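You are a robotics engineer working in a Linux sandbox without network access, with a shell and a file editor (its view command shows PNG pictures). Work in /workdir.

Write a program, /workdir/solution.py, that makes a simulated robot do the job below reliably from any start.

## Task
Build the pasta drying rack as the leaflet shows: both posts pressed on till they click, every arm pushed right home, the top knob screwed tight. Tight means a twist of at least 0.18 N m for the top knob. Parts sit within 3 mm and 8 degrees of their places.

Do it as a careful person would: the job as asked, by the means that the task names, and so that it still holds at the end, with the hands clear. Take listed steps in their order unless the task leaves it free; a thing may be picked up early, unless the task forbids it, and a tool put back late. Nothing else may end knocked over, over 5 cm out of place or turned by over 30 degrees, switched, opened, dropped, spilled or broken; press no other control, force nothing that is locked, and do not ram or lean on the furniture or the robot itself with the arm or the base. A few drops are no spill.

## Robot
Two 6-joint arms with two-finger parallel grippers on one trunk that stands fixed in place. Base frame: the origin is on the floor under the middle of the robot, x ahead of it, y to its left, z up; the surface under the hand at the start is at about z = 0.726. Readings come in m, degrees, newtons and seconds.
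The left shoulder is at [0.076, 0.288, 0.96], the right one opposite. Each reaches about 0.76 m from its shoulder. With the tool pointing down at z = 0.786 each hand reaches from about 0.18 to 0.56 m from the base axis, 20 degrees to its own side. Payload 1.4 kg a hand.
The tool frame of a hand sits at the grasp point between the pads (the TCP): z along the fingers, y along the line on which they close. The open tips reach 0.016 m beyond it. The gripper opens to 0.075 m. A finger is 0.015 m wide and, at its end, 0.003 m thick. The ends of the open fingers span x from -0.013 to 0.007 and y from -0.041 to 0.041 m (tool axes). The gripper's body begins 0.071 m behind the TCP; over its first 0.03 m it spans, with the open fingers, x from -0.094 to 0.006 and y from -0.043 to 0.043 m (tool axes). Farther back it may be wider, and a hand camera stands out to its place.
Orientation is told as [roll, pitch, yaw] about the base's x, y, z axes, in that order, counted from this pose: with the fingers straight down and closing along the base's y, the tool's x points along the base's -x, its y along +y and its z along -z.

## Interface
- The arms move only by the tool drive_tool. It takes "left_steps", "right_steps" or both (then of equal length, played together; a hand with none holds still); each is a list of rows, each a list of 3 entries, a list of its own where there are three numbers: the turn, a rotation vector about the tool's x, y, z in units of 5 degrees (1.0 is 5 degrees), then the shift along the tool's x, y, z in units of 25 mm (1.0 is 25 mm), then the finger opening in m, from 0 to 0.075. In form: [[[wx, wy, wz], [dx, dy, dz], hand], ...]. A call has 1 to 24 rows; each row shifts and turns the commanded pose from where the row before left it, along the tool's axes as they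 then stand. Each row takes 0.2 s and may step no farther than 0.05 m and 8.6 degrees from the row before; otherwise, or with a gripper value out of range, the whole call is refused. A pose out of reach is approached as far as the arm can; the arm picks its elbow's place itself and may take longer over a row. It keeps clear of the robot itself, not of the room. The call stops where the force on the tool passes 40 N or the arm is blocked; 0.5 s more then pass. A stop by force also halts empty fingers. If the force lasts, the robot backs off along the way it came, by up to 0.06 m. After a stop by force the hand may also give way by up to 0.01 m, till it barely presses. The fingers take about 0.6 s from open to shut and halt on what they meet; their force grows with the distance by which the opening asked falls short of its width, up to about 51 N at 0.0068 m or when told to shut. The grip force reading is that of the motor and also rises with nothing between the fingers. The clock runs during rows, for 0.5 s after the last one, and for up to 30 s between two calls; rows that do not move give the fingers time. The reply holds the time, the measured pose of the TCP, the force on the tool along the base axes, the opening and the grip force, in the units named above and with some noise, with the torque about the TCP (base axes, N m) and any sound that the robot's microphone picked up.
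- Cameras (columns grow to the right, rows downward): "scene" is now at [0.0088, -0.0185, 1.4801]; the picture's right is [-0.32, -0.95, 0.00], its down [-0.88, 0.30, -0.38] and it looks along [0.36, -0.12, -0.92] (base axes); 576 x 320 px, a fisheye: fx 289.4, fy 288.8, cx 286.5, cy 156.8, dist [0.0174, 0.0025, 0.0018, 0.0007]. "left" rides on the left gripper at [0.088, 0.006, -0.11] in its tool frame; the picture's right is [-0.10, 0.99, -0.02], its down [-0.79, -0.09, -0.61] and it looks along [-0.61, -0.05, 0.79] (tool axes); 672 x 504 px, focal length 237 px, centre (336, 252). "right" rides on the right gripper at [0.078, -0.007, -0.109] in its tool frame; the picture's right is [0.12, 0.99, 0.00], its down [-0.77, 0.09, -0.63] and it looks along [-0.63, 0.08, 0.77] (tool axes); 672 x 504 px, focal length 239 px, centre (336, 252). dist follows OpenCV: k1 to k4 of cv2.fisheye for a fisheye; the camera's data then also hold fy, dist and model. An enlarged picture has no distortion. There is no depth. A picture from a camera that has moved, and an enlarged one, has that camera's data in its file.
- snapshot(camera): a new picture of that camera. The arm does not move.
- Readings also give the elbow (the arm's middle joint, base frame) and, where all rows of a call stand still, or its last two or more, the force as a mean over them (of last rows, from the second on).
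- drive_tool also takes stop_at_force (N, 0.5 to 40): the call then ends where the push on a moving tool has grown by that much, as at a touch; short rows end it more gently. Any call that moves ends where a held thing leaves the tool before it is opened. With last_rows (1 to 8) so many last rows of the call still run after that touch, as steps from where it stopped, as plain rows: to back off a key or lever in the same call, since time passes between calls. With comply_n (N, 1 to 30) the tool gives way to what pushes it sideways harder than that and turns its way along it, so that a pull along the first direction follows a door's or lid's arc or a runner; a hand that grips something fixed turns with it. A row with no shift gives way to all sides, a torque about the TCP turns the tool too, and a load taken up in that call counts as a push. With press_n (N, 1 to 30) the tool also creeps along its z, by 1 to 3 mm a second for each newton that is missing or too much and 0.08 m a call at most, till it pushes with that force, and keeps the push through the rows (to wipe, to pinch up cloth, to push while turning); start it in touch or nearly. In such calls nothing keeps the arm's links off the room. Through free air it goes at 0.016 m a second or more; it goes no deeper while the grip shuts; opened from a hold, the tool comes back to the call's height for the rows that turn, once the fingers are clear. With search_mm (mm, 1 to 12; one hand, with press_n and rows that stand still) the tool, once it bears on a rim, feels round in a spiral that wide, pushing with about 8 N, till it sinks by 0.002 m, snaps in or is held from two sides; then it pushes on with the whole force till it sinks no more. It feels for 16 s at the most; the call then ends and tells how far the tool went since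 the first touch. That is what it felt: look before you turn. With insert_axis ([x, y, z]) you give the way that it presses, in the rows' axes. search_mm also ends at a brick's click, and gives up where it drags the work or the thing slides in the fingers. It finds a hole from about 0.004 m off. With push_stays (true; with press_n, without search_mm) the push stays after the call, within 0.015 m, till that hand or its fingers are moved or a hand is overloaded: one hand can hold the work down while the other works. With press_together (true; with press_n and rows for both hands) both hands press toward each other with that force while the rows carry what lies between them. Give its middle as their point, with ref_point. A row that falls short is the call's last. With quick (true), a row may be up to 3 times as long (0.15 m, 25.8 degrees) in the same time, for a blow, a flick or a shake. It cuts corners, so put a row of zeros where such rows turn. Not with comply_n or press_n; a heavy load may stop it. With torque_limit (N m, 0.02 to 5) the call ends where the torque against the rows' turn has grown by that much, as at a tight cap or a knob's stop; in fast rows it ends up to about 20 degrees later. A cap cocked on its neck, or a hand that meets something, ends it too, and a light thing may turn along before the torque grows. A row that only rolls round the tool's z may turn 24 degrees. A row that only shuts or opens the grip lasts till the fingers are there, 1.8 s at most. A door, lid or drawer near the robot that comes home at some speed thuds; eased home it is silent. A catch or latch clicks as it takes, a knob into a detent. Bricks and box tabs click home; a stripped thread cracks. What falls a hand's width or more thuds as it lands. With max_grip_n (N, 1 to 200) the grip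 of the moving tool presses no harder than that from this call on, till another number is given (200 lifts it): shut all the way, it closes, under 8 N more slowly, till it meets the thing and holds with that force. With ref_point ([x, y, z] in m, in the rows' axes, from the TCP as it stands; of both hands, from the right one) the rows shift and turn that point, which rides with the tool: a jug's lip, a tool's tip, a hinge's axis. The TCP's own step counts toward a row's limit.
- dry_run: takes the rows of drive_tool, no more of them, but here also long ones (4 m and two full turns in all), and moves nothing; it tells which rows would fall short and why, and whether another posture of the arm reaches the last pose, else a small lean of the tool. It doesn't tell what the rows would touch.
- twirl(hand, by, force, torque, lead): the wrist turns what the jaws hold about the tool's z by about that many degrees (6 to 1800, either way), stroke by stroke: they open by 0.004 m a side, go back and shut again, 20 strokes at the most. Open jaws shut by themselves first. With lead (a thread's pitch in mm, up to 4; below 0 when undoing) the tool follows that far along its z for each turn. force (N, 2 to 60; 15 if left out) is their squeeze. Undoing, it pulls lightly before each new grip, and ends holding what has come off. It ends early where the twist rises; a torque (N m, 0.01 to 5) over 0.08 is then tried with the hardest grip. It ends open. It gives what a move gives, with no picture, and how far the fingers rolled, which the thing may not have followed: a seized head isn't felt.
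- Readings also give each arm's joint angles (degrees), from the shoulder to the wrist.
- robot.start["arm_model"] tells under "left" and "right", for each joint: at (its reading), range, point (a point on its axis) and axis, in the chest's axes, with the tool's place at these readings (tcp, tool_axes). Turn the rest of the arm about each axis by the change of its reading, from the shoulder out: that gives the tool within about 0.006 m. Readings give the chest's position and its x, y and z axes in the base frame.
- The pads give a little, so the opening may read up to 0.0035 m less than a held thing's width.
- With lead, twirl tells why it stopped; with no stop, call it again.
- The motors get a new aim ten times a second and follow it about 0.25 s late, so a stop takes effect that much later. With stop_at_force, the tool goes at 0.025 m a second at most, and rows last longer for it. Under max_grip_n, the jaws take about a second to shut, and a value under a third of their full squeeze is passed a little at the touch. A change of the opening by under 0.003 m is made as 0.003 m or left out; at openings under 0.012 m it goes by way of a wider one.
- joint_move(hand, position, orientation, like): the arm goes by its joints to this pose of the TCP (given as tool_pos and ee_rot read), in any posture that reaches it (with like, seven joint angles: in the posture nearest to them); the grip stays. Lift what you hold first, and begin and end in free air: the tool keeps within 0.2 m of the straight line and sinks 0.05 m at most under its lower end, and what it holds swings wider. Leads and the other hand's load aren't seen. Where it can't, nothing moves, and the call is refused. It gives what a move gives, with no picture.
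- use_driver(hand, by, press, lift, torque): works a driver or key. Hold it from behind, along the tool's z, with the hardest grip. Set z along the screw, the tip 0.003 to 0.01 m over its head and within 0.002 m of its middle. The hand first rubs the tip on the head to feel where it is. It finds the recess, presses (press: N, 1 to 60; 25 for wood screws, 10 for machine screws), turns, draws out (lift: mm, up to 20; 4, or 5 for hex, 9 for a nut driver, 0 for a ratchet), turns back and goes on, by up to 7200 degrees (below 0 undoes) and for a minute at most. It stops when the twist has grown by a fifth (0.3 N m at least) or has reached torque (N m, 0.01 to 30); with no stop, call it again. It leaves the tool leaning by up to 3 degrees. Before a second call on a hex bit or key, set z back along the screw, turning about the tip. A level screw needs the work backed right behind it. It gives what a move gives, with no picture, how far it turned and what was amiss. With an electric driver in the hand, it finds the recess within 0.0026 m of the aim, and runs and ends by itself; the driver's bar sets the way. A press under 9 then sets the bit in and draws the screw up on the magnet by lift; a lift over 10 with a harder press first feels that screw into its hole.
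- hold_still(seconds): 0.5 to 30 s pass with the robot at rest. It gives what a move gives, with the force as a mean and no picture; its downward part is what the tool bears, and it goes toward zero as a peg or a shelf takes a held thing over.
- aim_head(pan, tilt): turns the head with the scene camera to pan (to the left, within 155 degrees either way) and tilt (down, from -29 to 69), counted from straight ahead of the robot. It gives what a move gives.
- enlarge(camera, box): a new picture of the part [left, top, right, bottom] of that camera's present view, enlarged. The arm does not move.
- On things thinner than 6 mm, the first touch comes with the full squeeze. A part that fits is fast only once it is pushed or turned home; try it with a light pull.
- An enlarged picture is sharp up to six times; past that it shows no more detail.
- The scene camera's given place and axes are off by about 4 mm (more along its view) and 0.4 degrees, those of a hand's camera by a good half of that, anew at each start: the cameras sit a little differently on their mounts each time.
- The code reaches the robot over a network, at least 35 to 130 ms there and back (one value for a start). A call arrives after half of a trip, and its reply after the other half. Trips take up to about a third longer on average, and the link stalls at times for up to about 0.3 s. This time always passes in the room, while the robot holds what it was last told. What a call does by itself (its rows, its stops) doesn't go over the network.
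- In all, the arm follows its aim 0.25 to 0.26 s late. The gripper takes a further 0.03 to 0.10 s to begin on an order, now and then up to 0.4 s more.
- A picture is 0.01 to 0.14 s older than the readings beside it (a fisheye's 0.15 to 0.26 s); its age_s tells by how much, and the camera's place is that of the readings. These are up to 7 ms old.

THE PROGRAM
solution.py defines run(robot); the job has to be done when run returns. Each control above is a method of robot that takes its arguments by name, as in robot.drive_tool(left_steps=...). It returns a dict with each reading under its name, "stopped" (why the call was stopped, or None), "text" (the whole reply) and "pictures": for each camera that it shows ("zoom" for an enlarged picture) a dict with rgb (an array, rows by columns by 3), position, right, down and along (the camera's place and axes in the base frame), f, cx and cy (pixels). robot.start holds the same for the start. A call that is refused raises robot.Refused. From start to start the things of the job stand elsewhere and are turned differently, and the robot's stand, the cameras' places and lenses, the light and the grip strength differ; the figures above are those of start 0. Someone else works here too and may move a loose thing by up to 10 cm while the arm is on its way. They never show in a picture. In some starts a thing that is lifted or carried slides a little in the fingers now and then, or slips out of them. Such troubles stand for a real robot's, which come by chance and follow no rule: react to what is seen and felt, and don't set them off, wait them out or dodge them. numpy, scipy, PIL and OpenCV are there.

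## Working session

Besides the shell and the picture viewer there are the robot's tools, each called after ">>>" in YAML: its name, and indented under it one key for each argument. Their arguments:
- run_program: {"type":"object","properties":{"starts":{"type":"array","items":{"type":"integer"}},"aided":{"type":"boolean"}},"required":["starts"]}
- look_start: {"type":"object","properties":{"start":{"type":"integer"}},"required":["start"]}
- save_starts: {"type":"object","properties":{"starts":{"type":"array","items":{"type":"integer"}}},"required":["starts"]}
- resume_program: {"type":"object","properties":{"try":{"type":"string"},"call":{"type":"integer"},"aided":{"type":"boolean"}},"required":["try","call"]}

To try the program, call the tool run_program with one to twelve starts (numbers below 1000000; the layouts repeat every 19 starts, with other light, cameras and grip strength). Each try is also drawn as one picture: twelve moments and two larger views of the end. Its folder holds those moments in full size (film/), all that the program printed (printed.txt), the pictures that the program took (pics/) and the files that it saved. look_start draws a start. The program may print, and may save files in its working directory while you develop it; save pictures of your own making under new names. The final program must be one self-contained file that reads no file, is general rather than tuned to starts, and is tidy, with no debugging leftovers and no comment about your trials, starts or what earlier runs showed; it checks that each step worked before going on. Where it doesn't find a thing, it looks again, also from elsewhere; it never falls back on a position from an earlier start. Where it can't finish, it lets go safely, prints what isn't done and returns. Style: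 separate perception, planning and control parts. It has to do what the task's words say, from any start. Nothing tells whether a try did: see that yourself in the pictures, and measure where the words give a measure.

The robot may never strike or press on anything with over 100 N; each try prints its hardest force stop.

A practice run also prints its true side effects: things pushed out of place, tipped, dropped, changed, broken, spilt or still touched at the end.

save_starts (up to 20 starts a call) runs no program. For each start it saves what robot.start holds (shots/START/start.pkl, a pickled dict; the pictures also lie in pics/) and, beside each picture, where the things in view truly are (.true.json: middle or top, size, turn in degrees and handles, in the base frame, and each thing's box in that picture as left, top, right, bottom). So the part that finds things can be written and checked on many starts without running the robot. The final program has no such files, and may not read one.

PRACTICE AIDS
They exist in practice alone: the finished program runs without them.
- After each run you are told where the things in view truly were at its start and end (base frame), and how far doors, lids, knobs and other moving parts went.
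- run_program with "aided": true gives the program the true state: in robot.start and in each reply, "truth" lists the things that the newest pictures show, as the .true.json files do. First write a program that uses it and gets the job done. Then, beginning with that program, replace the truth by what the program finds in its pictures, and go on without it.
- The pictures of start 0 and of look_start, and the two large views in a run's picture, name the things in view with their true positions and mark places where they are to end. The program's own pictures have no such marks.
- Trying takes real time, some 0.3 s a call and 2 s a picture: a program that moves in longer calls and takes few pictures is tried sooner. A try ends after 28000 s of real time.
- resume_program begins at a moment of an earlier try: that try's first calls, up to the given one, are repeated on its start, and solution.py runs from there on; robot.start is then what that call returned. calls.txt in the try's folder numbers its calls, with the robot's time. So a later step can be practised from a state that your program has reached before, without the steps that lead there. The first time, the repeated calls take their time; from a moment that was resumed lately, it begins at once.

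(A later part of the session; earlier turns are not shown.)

```bash
cd /workdir && ls -la . src dev && wc -l src/*.py && cat src/a_geometry.py src/b_shapes.py
```

```text
.:
total 120
drwxr-xr-x 10 agent agent  4096 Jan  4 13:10 .
drwxr-xr-x 22 root  root   4096 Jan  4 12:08 ..
drwxr-xr-x  2 agent agent  4096 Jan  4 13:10 __pycache__
drwxr-xr-x  2 agent agent  4096 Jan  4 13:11 dev
drwxr-xr-x  2 agent agent  4096 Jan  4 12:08 pics
drwxr-xr-x 31 agent agent  4096 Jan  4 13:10 runs
drwxr-xr-x 21 agent agent  4096 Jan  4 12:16 shots
-rw-r--r--  1 agent agent 74365 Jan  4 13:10 solution.py
drwxr-xr-x  2 agent agent  4096 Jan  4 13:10 src
drwxr-xr-x  3 agent agent  4096 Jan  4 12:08 start0
drwxr-xr-x  2 agent agent  4096 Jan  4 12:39 view

dev:
total 120
drwxr-xr-x  2 agent agent  4096 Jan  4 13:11 .
drwxr-xr-x 10 agent agent  4096 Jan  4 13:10 ..
-rw-r--r--  1 agent agent   566 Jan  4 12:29 a1.py
-rw-r--r--  1 agent agent  2107 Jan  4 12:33 base.py
-rw-r--r--  1 agent agent  1112 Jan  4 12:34 c1.py
-rw-r--r--  1 agent agent  1071 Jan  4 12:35 c2.py
-rw-r--r--  1 agent agent 14130 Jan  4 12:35 cal1.pkl
-rw-r--r--  1 agent agent   323 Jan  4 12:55 ed.py
-rw-r--r--  1 agent agent  2574 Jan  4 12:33 f1.py
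-rw-r--r--  1 agent agent  1109 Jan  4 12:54 f2.py
-rw-r--r--  1 agent agent  1211 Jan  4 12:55 f3.py
-rw-r--r--  1 agent agent  1351 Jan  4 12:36 g1.py
-rw-r--r--  1 agent agent  1487 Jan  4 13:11 harness.py
-rw-r--r--  1 agent agent   481 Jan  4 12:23 k1.py
-rw-r--r--  1 agent agent  1995 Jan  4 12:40 k2.py
-rw-r--r--  1 agent agent   203 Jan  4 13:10 ld.py
-rwxr-xr-x  1 agent agent   132 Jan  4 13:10 mk
-rw-r--r--  1 agent agent  1044 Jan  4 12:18 montage.py
-rw-r--r--  1 agent agent   802 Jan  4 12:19 mz.py
-rw-r--r--  1 agent agent  1121 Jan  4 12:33 ortho.py
-rw-r--r--  1 agent agent   334 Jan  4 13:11 p1.py
-rw-r--r--  1 agent agent  3249 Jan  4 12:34 parts0.py
-rw-r--r--  1 agent agent  1472 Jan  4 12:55 refine.py
-rw-r--r--  1 agent agent   662 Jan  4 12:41 s0.py
-rw-r--r--  1 agent agent  1743 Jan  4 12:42 s1.py
-rw-r--r--  1 agent agent  2042 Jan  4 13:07 s2.py
-rw-r--r--  1 agent agent   454 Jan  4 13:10 t.py

src:
total 100
drwxr-xr-x  2 agent agent  4096 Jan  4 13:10 .
drwxr-xr-x 10 agent agent  4096 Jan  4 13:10 ..
-rw-r--r--  1 agent agent  6277 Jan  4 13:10 a_geometry.py
-rw-r--r--  1 agent agent  5700 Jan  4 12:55 b_shapes.py
-rw-r--r--  1 agent agent  6901 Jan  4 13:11 c_parts.py
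-rw-r--r--  1 agent agent  6138 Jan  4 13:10 c_world.py
-rw-r--r--  1 agent agent 11659 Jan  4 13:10 d_vision.py
-rw-r--r--  1 agent agent 12891 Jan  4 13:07 e_survey.py
-rw-r--r--  1 agent agent  7591 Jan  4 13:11 f_eyes.py
-rw-r--r--  1 agent agent  9946 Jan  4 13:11 g_planning.py
-rw-r--r--  1 agent agent  6163 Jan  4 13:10 h_control.py
-rw-r--r--  1 agent agent  1305 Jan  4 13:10 i_job.py
  192 src/a_geometry.py
  104 src/b_shapes.py
  143 src/c_parts.py
  134 src/c_world.py
  227 src/d_vision.py
  214 src/e_survey.py
  140 src/f_eyes.py
  178 src/g_planning.py
  119 src/h_control.py
   34 src/i_job.py
 1485 total
import itertools

import cv2
import numpy as np
from scipy.linalg import block_diag
from scipy.optimize import least_squares
from scipy.spatial import ConvexHull
from scipy.spatial.transform import Rotation

# ======================================================================================
# Geometry: poses are 4 x 4 matrices, lengths are metres, angles are radians
# ======================================================================================

MM = 0.001
DEG = np.pi / 180
X, Y, Z = np.eye(3)
HANDS = ("left", "right")


def unit(v):
    v = np.asarray(v, float)
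    return v / (np.linalg.norm(v, axis=-1, keepdims=True) + 1e-12)


def norm(v):
    return np.linalg.norm(v, axis=-1)


def wrap(angle, period=2 * np.pi):
    return (angle + period / 2) % period - period / 2


def heading(v):
    return np.arctan2(v[..., 1], v[..., 0])


def rot_exp(v):
    return cv2.Rodrigues(np.asarray(v, float))[0]


def rot_log(rotation):
    return Rotation.from_matrix(rotation[..., :3, :3]).as_rotvec()


def pose(rotation=np.eye(3), position=(0, 0, 0)):
    T = np.eye(4)
    T[:3, :3], T[:3, 3] = rotation[:3, :3], position
    return T


def shift(*v):
    return pose(position=np.ravel(v))


def turn(axis, angle):
    """Rotation about coordinate axis 0, 1 or 2; an array of angles gives an array of poses."""
    angle = np.asarray(angle, float)
    T = np.tile(np.eye(4), angle.shape + (1, 1))
    i, j = (axis + 1) % 3, (axis + 2) % 3
    T[..., i, i] = T[..., j, j] = np.cos(angle)
    T[..., j, i] = np.sin(angle)
    T[..., i, j] = -T[..., j, i]
    return T


def inv(T):
    return np.linalg.inv(T)


def place(T, points):
    return np.asarray(points, float) @ T[:3, :3].T + T[:3, 3]


def nudge(step):
    """The pose of a small step: three shifts, then a rotation vector."""
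    return pose(rot_exp(step[3:6]), step[:3])


def gap(T):
    """The inverse of nudge."""
    return np.r_[T[:3, 3], rot_log(T)]


def frame(z_axis, x_hint, position=(0, 0, 0)):
    z = unit(z_axis)
    y = unit(np.cross(z, x_hint))
    return pose(np.c_[np.cross(y, z), y, z], position)


def blend(A, B, t):
    rotation = A[:3, :3] @ rot_exp(t * rot_log(inv(A) @ B))
    return pose(rotation, (1 - t) * A[:3, 3] + t * B[:3, 3])


def angle_between(a, b):
    return np.arccos(np.clip(unit(a) @ unit(b), -1, 1))


def units(mm, degrees):
    return np.r_[np.broadcast_to(mm, 3) * MM, np.broadcast_to(degrees, 3) * DEG]


def spread(mm, degrees, about=np.eye(4)):
    """The covariance of a pose that is unsure by so much along and round the axes of a frame fixed in it."""
    R = about[:3, :3]
    root = np.block([[R, np.cross(about[:3, 3], R.T).T], [0 * R, R]]) * units(mm, degrees)
    return root @ root.T


class Node:
    """A frame in a tree of poses."""

    def __init__(self, local, parent=None, shape=None):
        self.local, self.parent, self.shape = local, parent, shape

    @property
    def world(self):
        return self.local if self.parent is None else self.parent.world @ self.local

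    @world.setter
    def world(self, T):
        self.local = T if self.parent is None else inv(self.parent.world) @ T

    def attach(self, parent):
        T = self.world
        self.parent = parent
        self.world = T

    def chain(self):
        return [self] + (self.parent.chain() if self.parent else [])


class Kinematics:
    """Closed-form kinematics of one arm. All methods also take stacks of poses or joints."""

    LIMITS = np.array([[-148, 173], [-88, 118], [2, 175], [-88, 88], [2, 178], [-118, 118]]) * DEG
    SHOULDER, UPPER, FORE, WRIST = 0.02, 0.264, (0.245, 0.06), 0.074
    TOOL = turn(1, np.pi / 2) @ shift(0.044, 0, 0.1663)

    def __init__(self, hand, chest):
        self.sign = 1 if hand == "right" else -1
        self.base = np.add(chest, (0.06, -0.3 * self.sign, 0))

    def links(self, q):
        """The frames of the six joints and of the tool."""
        q, s = np.moveaxis(np.asarray(q, float), -1, 0), self.sign
        steps = [shift(self.base) @ turn(2, s * q[0]),
                 shift(self.SHOULDER, 0, 0) @ turn(1, q[1]),
                 shift(0, 0, self.UPPER) @ turn(1, q[2] - np.pi / 2),
                 shift(self.FORE[0], 0, self.FORE[1]) @ turn(1, q[3]),
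                 shift(self.WRIST, 0, 0) @ turn(2, -s * (q[4] - np.pi / 2)),
                 turn(0, s * q[5]), self.TOOL]
        return list(itertools.accumulate(steps, np.matmul))

    def forward(self, q):
        return self.links(q)[-1]

    def inverse(self, T):
        """Joint angles for a tool pose, nan where it is beyond the arm's length."""
        W = T @ inv(self.TOOL)
        w = W[..., :3, 3] - self.base
        swing = heading(w)
        M = turn(2, -swing) @ W
        pitch = np.arctan2(-M[..., 2, 0], M[..., 0, 0])
        yaw = np.arcsin(np.clip(M[..., 1, 0], -1, 1))
        roll = np.arctan2(-M[..., 1, 2], M[..., 1, 1])
        out = norm(w[..., :2]) - self.SHOULDER - self.WRIST * np.cos(pitch)
        up = w[..., 2] + self.WRIST * np.sin(pitch)
        a, b, c = self.UPPER, np.hypot(*self.FORE), np.hypot(out, up)
        with np.errstate(invalid="ignore"):
            lift = np.arctan2(out, up) - np.arccos((a * a + c * c - b * b) / (2 * a * c))
            bend = np.arccos((c * c - a * a - b * b) / (2 * a * b)) + np.arctan2(self.FORE[1], self.FORE[0])
        s = self.sign
        return np.stack([s * swing, lift, bend, pitch - lift - bend + np.pi / 2, np.pi / 2 - s * yaw, s * roll], -1)

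    def jacobian(self, q):
        frames, s = self.links(q), self.sign
        axes = np.array([k * F[:3, i] for F, i, k in zip(frames, (2, 1, 1, 1, 2, 0), (s, 1, 1, 1, -s, s))])
        levers = frames[-1][:3, 3] - np.array([F[:3, 3] for F in frames[:6]])
        return np.r_[np.cross(axes, levers).T, axes.T]

    def margin(self, q):
        """How far the joints are from their ends and from a stretched elbow; below 0 is out of reach."""
        room = np.minimum(q - self.LIMITS[:, 0], self.LIMITS[:, 1] - q) - np.array([0, 0, 22, 0, 8, 0]) * DEG
        return np.nan_to_num(room.min(-1), nan=-1.0)


def read_pose(reply, hand):
    rotation = Rotation.from_euler("xyz", reply[hand + "_ee_rot"], degrees=True).as_matrix()
    return pose(rotation @ np.diag([-1.0, 1.0, -1.0]), reply[hand + "_tool_pos"])


# ======================================================================================
# Models: the shapes of the kit's parts and of the hands
# ======================================================================================


class Shape:
    """A rigid body as convex pieces (which hide things) and the edges that a camera can see on it.

    An edge sample is a row of: point, tangent, the normals of its two faces, weight as a crease.
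    """

    def __init__(self, pale=False, slack=-0.3 * MM):
        self.pale, self.slack = pale, slack
        self.pieces, self.cones = [], []
        self.centre, self.radius = np.zeros(3), 0.0
        self.edges = np.zeros((0, 13))
        self.corners, self.balls = np.zeros((0, 3)), np.zeros((0, 4))

    def add_piece(self, corners):
        planes = ConvexHull(corners).equations
        self.pieces.append(planes[np.unique(planes.round(5) + 0.0, axis=0, return_index=True)[1]])
        self.corners = np.r_[self.corners, corners]
        self.centre = (self.corners.min(0) + self.corners.max(0)) / 2
        self.radius = norm(self.corners - self.centre).max()

    def add_edges(self, points, tangents, first, second, weight):
        columns = np.broadcast_arrays(points, unit(tangents), unit(first), unit(second))
        self.edges = np.r_[self.edges, np.c_[np.hstack(columns), np.full(len(points), weight)]]

    def add_line(self, a, b, first, second, weight, spacing=1.5 * MM):
        count = max(2, int(norm(b - a) / spacing))
        self.add_edges(a + np.outer((np.arange(count) + 0.5) / count, b - a), b - a, first, second, weight)

    @staticmethod
    def ring(radius, phase=None):
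        """Points and outward normals of a circle, or of a hexagon with a flat that faces the angle phase."""
        count = 6 * int(np.clip(radius / (1.5 * MM), 4, 30))
        angle = (np.arange(count) + 0.5) * 2 * np.pi / count - np.pi / 6
        flat = angle if phase is None else angle - wrap(angle, np.pi / 3)
        outward = lambda a: turn(2, a + (phase or 0))[:, :3, 0]
        return outward(angle) * (radius / np.cos(angle - flat))[:, None], outward(flat)

    def add_mark(self, T, radius, phase=None, weight=1.0):
        """The rim of a hole or an inlay in the face whose normal is the z axis of T."""
        points, outward = self.ring(radius, phase)
        self.add_edges(place(T, points), np.cross(Z, outward) @ T[:3, :3].T, T[:3, 2], T[:3, 2], weight)

    def add_turned(self, profile, phase=None, ends=(True, True)):
        """A round or six-sided solid about z. The profile lists (z, radius, weight as a crease)."""
        slopes = [(0, -1)] + [(b[0] - a[0], a[1] - b[1]) for a, b in zip(profile, profile[1:])] + [(0, 1)]
        for i, (z, radius, weight) in enumerate(profile):
            if (i > 0 or ends[0]) and (i < len(profile) - 1 or ends[1]):
                points, outward = self.ring(radius, phase)
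                below, above = (outward * s[0] + Z * s[1] for s in slopes[i:i + 2])
                self.add_edges(points + z * Z, np.cross(Z, outward), below, above, weight)
        sides = 16 if phase is None else 6
        spokes = turn(2, (np.arange(sides) + 0.5) * 2 * np.pi / sides + (phase or 0))[:, :3, 0]
        if phase is not None:
            spokes = spokes / np.cos(np.pi / 6)
        for (z0, r0, _), (z1, r1, _) in zip(profile, profile[1:]):
            low, high = spokes * r0 + z0 * Z, spokes * r1 + z1 * Z
            if z1 - z0 > 1.3 * MM:
                self.add_piece(np.r_[low, high])
                if phase is None:
                    self.cones.append((z0, r0, z1, r1))
                else:
                    for k in range(6):
                        self.add_line(low[k], high[k], spokes[k] + spokes[k - 1], spokes[k] + spokes[(k + 1) % 6], 1.0)

    def outline(self, eye):
        """Edge samples that face the eye: points, tangents, outward normals (0 on a crease) and weights."""
        points, tangents, first, second = (self.edges[:, i:i + 3] for i in (0, 3, 6, 9))
        sight = unit(eye - points)
        a, b = (first * sight).sum(1), (second * sight).sum(1)
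        contour = (a > 0) != (b > 0)
        weight = np.where(contour, 1.0, self.edges[:, 12] * (np.minimum(a, b) > 0.12))
        rows = [np.c_[points, tangents, (first + second) * contour[:, None], weight][weight > 0]]
        for z0, r0, z1, r1 in self.cones:
            cosine = (r0 + (r1 - r0) * (eye[2] - z0) / (z1 - z0)) / (norm(eye[:2]) + 1e-9)
            if abs(cosine) < 1:
                count = int(np.clip((z1 - z0) / (1.5 * MM), 1, 50))
                t = (np.arange(count)[:, None] + 0.5) / count
                for out in turn(2, heading(eye) + np.arccos(cosine) * np.array([-1, 1]))[:, :3, 0]:
                    along = out * (r1 - r0) + Z * (z1 - z0)
                    rows.append(np.c_[out * r0 + Z * z0 + t * along, np.tile(np.r_[unit(along), out, 1], (count, 1))])
        rows = np.vstack(rows)
        return rows[:, 0:3], rows[:, 3:6], rows[:, 6:9], rows[:, 9]

    def hides(self, eye, points, margin):
        """Which points lie behind or within this body when it is grown by the margin."""
        hidden = np.zeros(len(points), bool)
        if norm(np.cross(unit(points - eye), self.centre - eye)).min() > self.radius + margin:
            return hidden
        for planes in self.pieces:
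            at_eye = planes[:, :3] @ eye + planes[:, 3] - margin
            if at_eye.max() < 0:
                continue
            slope = (points - eye) @ planes[:, :3].T + 1e-12
            t = -at_eye / slope
            enter = np.where(slope < 0, t, 0).max(1)
            hidden |= enter < np.where(slope > 0, t, 1).min(1).clip(max=1)
        return hidden
```

```bash
cd /workdir && cat src/c_parts.py src/c_world.py
```

```text
def box(x, y, z):
    return np.array(list(itertools.product(x, y, z)), float) * MM


def prism(axis, centre, radius, span):
    """The corners of an eight-sided stand-in for a cylinder along a coordinate axis; lengths in mm."""
    spokes = turn(axis, (np.arange(8) + 0.5) * np.pi / 4)[:, :3, (axis + 1) % 3] * radius * 1.08
    return np.vstack([spokes + centre + np.eye(3)[axis] * end for end in span]) * MM


def beads(start, end, radius):
    """A row of overlapping balls, each as x, y, z and radius."""
    count = 1 + int(np.ceil(norm(np.subtract(end, start)) / (1.2 * radius)))
    return np.c_[np.linspace(start, end, count), np.full(count, radius)]


def wreath(reach, z, radius, count):
    return np.c_[turn(2, (np.arange(count) + 0.5) * 2 * np.pi / count)[:, :3, 0] * reach + z * Z, np.full(count, radius)]


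def place_balls(T, balls):
    return np.c_[place(T, balls[:, :3]), balls[:, 3]]


class Kit:
    """The rack's parts. Each stands on its origin with z up; sizes are in mm of a kit of scale 1."""

    COUNT = {"foot": 1, "long post": 1, "hub": 2, "arm": 12, "short post": 1, "knob": 1}
    HEIGHT = {"foot": 31.9, "long post": 180, "hub": 24.3, "arm": 140.6, "short post": 72, "knob": 29}
    HEX, HUB_FLAT, HOLE_HEIGHT, HOLE_SLOPE, HOLE_DEPTH = 7.5, 26.25, 14.35, 10 * DEG, 15
    SEATS = {("long post", "foot"): (17.2, 0), ("hub", "long post"): (142.3, 0), ("short post", "long post"): (166.6, 0),
             ("hub", "short post"): (37, 30), ("knob", "short post"): (61.3, 0)}
    BOARD, BOARD_THICK = (149.3, 385.7), 9

    def __init__(self, scale):
        self.resize(scale)

    def resize(self, scale):
        self.mm = scale * MM
        self.shapes = {kind: Shape(pale=kind not in ("foot", "hub")) for kind in self.COUNT}
        foot, post, hub, arm, stub, knob = self.shapes.values()
        six, flat = self.HEX, self.HUB_FLAT

        self._turned(foot, [(0.4, 75, 0), (11.1, 75, 0.3), (16, 67.85, 1)])
        self._turned(foot, [(16, 22.2, 0), (31.3, 20.6, 0.5), (31.9, 19.9, 0.5)], None, (False, True))
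        foot.add_mark(shift(31.9 * self.mm * Z), six * self.mm, 0, 2.0)
        foot.balls = np.r_[wreath(66, 8.5, 9, 30), wreath(50, 8.5, 9, 18), wreath(32, 8.5, 9, 12), wreath(12, 22, 10, 8)]

        self._turned(post, [(0, six - 1.1, 0.5), (1.1, six, 0.5), (14.7, six, 0)], 0, (True, False))
        self._turned(post, [(14.7, 12, 0.5), (15.7, 13, 0.5), (141.3, 13, 0.5), (142.3, 12, 0.5)])
        self._turned(post, [(142.3, six, 0), (178.9, six, 0.5), (180, six - 1.1, 0.5)], 0, (False, True))
        post.balls = np.r_[beads(8 * Z, 8 * Z, 8.5), beads(25 * Z, 132 * Z, 13), beads(150 * Z, 172 * Z, 8.5)]

        self._turned(hub, [(0, flat - 0.8, 0.5), (0.8, flat, 0.5), (23.5, flat, 0.5), (24.3, flat - 0.8, 0.5)], 0)
        for radius, phase in ((17.5, None), (20.75, None), (six, 0)):
            hub.add_mark(shift(24.3 * self.mm * Z), radius * self.mm, phase)
        hub.add_mark(turn(0, np.pi), six * self.mm, 0)
        for k in range(6):
            hub.add_mark(self.mouth(k) @ turn(1, self.HOLE_SLOPE), 6 * self.mm)
        hub.balls = np.r_[wreath(18, 12, 12.5, 6), beads(12 * Z, 12 * Z, 12.5)]

        self._turned(arm, [(0, 4.7, 0.3), (0.8, 5.5, 0.3), (139.8, 5.5, 0.3), (140.6, 4.7, 0.3)])
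        arm.balls = beads(4 * Z, 136.6 * Z, 5.8)

        self._turned(stub, [(0, 12, 0.5), (1, 13, 0.5), (36, 13, 0.5), (37, 12, 0.5)])
        self._turned(stub, [(37, six, 0), (59.2, six, 0.5), (60.3, six - 1.1, 0.5)], np.pi / 6, (False, True))
        self._turned(stub, [(60.3, 3, 0), (72, 3, 0)], None, (False, True))
        stub.add_mark(turn(0, np.pi), six * self.mm, 0)
        stub.balls = np.r_[beads(11 * Z, 26 * Z, 13), beads(44 * Z, 53 * Z, 8.5), beads(64 * Z, 68 * Z, 4)]

        self._turned(knob, [(0, 12.1, 0.5), (6.75, 12.1, 0), (11, 15, 0), (21, 15, 0), (27, 10.25, 0), (29, 6, 0)])
        knob.balls = beads(15 * Z, 15 * Z, 15)

        board = self.shapes["board"] = Shape()
        (a, b), gaps = self.BOARD, (-1, 1)
        board.add_piece(box((-a, a), (-b, b), (-self.BOARD_THICK, 0)) * scale)
        for i in gaps:
            board.add_line(*(np.array([i * a, j * (b - 15), 0]) * self.mm for j in gaps), Z, Z, 1.0, 8 * MM)
            board.add_line(*(np.array([j * (a - 15), i * b, 0]) * self.mm for j in gaps), Z, Z, 1.0, 4 * MM)
        rails = [beads((x, i * 142, 7), (x, i * 352, 7), 7.5) for x in (23, -71) for i in gaps]
        board.balls = np.vstack(rails + [(x, i * 49, 6, 7) for x in (76, 106) for i in gaps])
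        for shape in self.shapes.values():
            shape.balls = shape.balls * self.mm

    def _turned(self, shape, profile, phase=None, ends=(True, True)):
        shape.add_turned([(z * self.mm, r * self.mm, weight) for z, r, weight in profile], phase, ends)

    def seats(self, kind, under):
        """The poses that a part may have when it is home on the part under it."""
        if kind == "arm":
            return [self.mouth(k) @ shift(-self.HOLE_DEPTH * self.mm * Z) for k in range(6)]
        height, phase = self.SEATS[kind, under]
        return [shift(height * self.mm * Z) @ turn(2, (phase + 60 * k) * DEG) for k in range(6)]

    def mouth(self, k):
        """The mouth of a hub's k-th hole, with z pointing out along the hole."""
        at = np.array([self.HUB_FLAT, 0, self.HOLE_HEIGHT]) * self.mm
        return turn(2, k * np.pi / 3) @ shift(at) @ turn(1, np.pi / 2 - self.HOLE_SLOPE)


class Part(Node):
    """A part of the kit. Its parent is None while it lies loose, else the hand or the part that carries it."""

    def __init__(self, kind, kit, T):
        self.kind, self.kit, self.local, self.parent = kind, kit, T, None

    @property
    def shape(self):
        return self.kit.shapes[self.kind]

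    @property
    def middle(self):
        return place(self.world, self.shape.centre)

    @property
    def corners(self):
        return place(self.world, self.shape.corners)

    @property
    def balls(self):
        return place_balls(self.world, self.shape.balls)

    def level_spread(self, across, up, tilt, yaw):
        """The covariance of its pose, told along and round the room's axes."""
        return spread((across, across, up), (tilt, tilt, yaw), inv(self.world) @ shift(self.middle))


class Leaflet(Node):
    """The card that stands behind the board, as a slab that leans back from its lower edge."""

    WIDTH, HEIGHT, LEAN = 0.4, 0.3, 20 * DEG

    def __init__(self, T):
        super().__init__(T, None, Shape())
        up = self.HEIGHT * np.array([np.sin(self.LEAN), 0, np.cos(self.LEAN)])
        feet = [np.array([0.02, y, 0]) for y in np.linspace(-self.WIDTH / 2, self.WIDTH / 2, 17)]
        self.shape.balls = np.vstack([beads(foot, foot + up, 0.022) for foot in feet])

    def covers(self, point):
        x, y = place(inv(self.world), point)[:2]
        return x > 0.01 and abs(y) < self.WIDTH / 2 + 0.3 * x


def camera_pose(data):
    rotation = Rotation.from_matrix(np.c_[data["right"], data["down"], data["along"]])
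    return pose(rotation.as_matrix(), data["position"])


def solid(pieces, rods, slack):
    """A piece of the robot: convex pieces, and rods (two ends and a radius, in mm) that stand in for them."""
    shape = Shape(slack=slack * MM)
    for corners in pieces:
        shape.add_piece(corners)
    shape.balls = np.vstack([beads(*rod) for rod in rods]) * MM
    return shape


def finger_shape(side):
    sections = [box(x, (0, side * thick), [z]) for z, x, thick in
                ((16, (-6, 7), 3), (-15, (-28, 9), 8), (-38, (-45, 10), 17), (-71, (-94, 13), 28))]
    sections[-1] = np.r_[sections[-1], box((-93, 12), (0, side * 28), [-57])]
    rods = [((0, side * 3, 10), (3, side * 6, -20), 6), ((-10, side * 3, 0), (-30, side * 5, -30), 6),
            ((0, side * 10, -35), (-35, side * 10, -45), 11), ((0, side * 14, -62), (-80, side * 14, -64), 14)]
    return solid([np.r_[a, b] for a, b in zip(sections, sections[1:])], rods, 1.5)


class Hand:
    """What is known of one arm: its joints and their errors, its camera, its shape and what it holds."""

    OPEN = 0.075

    def __init__(self, name, start):
        self.name, self.side = name, 1 if name == "left" else -1
        self.kinematics = Kinematics(name, start["chest position"])
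        self.zero = np.zeros(6)
        self.held, self.opening, self.aim = None, self.OPEN, None
        palm = solid([box((-94, 13), (-45, 45), (-92, -60)), box((-90, -60), (-20, 20), (-115, -90)),
                      prism(2, (-44, 0, 0), 30, (-200, -90)), box((-20, 80), (-6, 6), (-133, -121))],
                     [((-5, y, -78), (-76, y, -78), 19) for y in (-27, 0, 27)] + [((-44, 0, -100), (-44, 0, -170), 34)], 4)
        self.wrist = Node(np.eye(4))
        self.tool = Node(np.eye(4), self.wrist, palm)
        self.mount = inv(read_pose(start, name)) @ camera_pose(start["pictures"][name])
        housing = solid([box((-15, 15), (-15, 15), (-36, -2))], [((0, 0, -18), (0, 0, -18), 22)], 1)
        self.camera = Node(self.mount, self.tool, housing)
        self.fingers = [Node(np.eye(4), self.tool, finger_shape(side)) for side in (1, -1)]
        self.limbs = [Node(np.eye(4), None, shape) for shape in (
            solid([prism(2, (0, 0, 0), 45, (0, 305))], [((0, 0, 40), (0, 0, 264), 48)], 8),
            solid([box((-40, 275), (-38, 38), (25, 92))], [((0, 0, 40), (245, 0, 60), 42)], 8),
            solid([prism(2, (74, 0, 0), 33, (-45, 80)), box((0, 74), (-38, 38), (-30, 60))], [((74, 0, -15), (74, 0, 50), 36)], 8))]
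        self.update(start)

    def update(self, reply):
        self.reading = read_pose(reply, self.name)
        self.joints = self.kinematics.inverse(self.reading)
        if np.isnan(self.joints).any():
            self.joints = np.delete(reply[self.name + "_joint angles"], 2) * DEG
        self.width = reply[self.name + "_width"]
        self.force = np.array(reply.get(self.name + "_mean force", reply[self.name + "_force"]))
        frames = self.links(self.joints)
        self.wrist.local = frames[-1]
        for limb, T in zip(self.limbs, frames[1:]):
            limb.local = T
        for finger, side in zip(self.fingers, (1, -1)):
            finger.local = shift(side * self.width / 2 * Y)

    def links(self, joints):
        return self.kinematics.links(joints + self.zero)

    def pose_at(self, joints):
        """Where the tool truly is at these joint readings."""
        return self.links(joints)[-1] @ self.tool.local

    def solve(self, T):
        """The joint readings at which the tool truly has this pose."""
        return self.kinematics.inverse(T @ inv(self.tool.local)) - self.zero

    def ease(self, T):
        return self.kinematics.margin(self.solve(T))

    @property
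    def bodies(self):
        return [self.tool, self.camera, *self.fingers, *self.limbs]


class World:
    """Everything that is known about the robot and the work."""

    def __init__(self, start):
        self.hands = [Hand(name, start) for name in HANDS]
        self.head = Node(camera_pose(start["pictures"]["scene"]))
        self.scene = Node(np.eye(4), self.head)
        self.plate = Node(shift(start["chest position"]), None, solid(
            [box((-100, 157), (-410, 410), (-90, -70))], [((145, -400, -80), (145, 400, -80), 14)], 6))
        self.kit = Kit(1.0)
        self.board = Part("board", self.kit, shift(0.73 * Z))
        self.leaflet = None
        self.parts = []

    @property
    def top(self):
        return self.board.local[2, 3]

    @property
    def table(self):
        return self.top - Kit.BOARD_THICK * self.kit.mm

    def ground(self, points):
        """The height of the board or of the table under these points."""
        inside = np.abs(place(inv(self.board.world), points)[..., :2]) < np.array(Kit.BOARD) * self.kit.mm
        return self.table + (self.top - self.table) * inside.all(-1)

    def arm_height(self, point):
        """How high the axis of a drying arm lies here, on the rails or beside them."""
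        x, y = place(inv(self.board.world), point)[:2] / self.kit.mm
        return 14 if 137 < abs(y) < 357 and abs(x + 24) < 47 else 5.5

    def plausible(self, point):
        """Whether a loose part may be seen at this point of the table."""
        near = np.abs(place(inv(self.board.world), point)[:2]) < np.array(Kit.BOARD) * self.kit.mm + 0.25
        back = inv(self.plate.world)
        hidden = self.plate.shape.hides(place(back, self.scene.world[:3, 3]), place(back, [point]), 0)[0]
        return near.all() and not hidden and not (self.leaflet and self.leaflet.covers(point))

    def bodies(self):
        return self.parts + [self.plate] + [body for hand in self.hands for body in hand.bodies]

    def loose(self, kind):
        return [part for part in self.parts if part.kind == kind and part.parent is None]

    def carried(self, node):
        """The parts that move with this node."""
        return [part for part in self.parts if node in part.chain()]

    def other(self, hand):
        return self.hands[hand is self.hands[0]]
```

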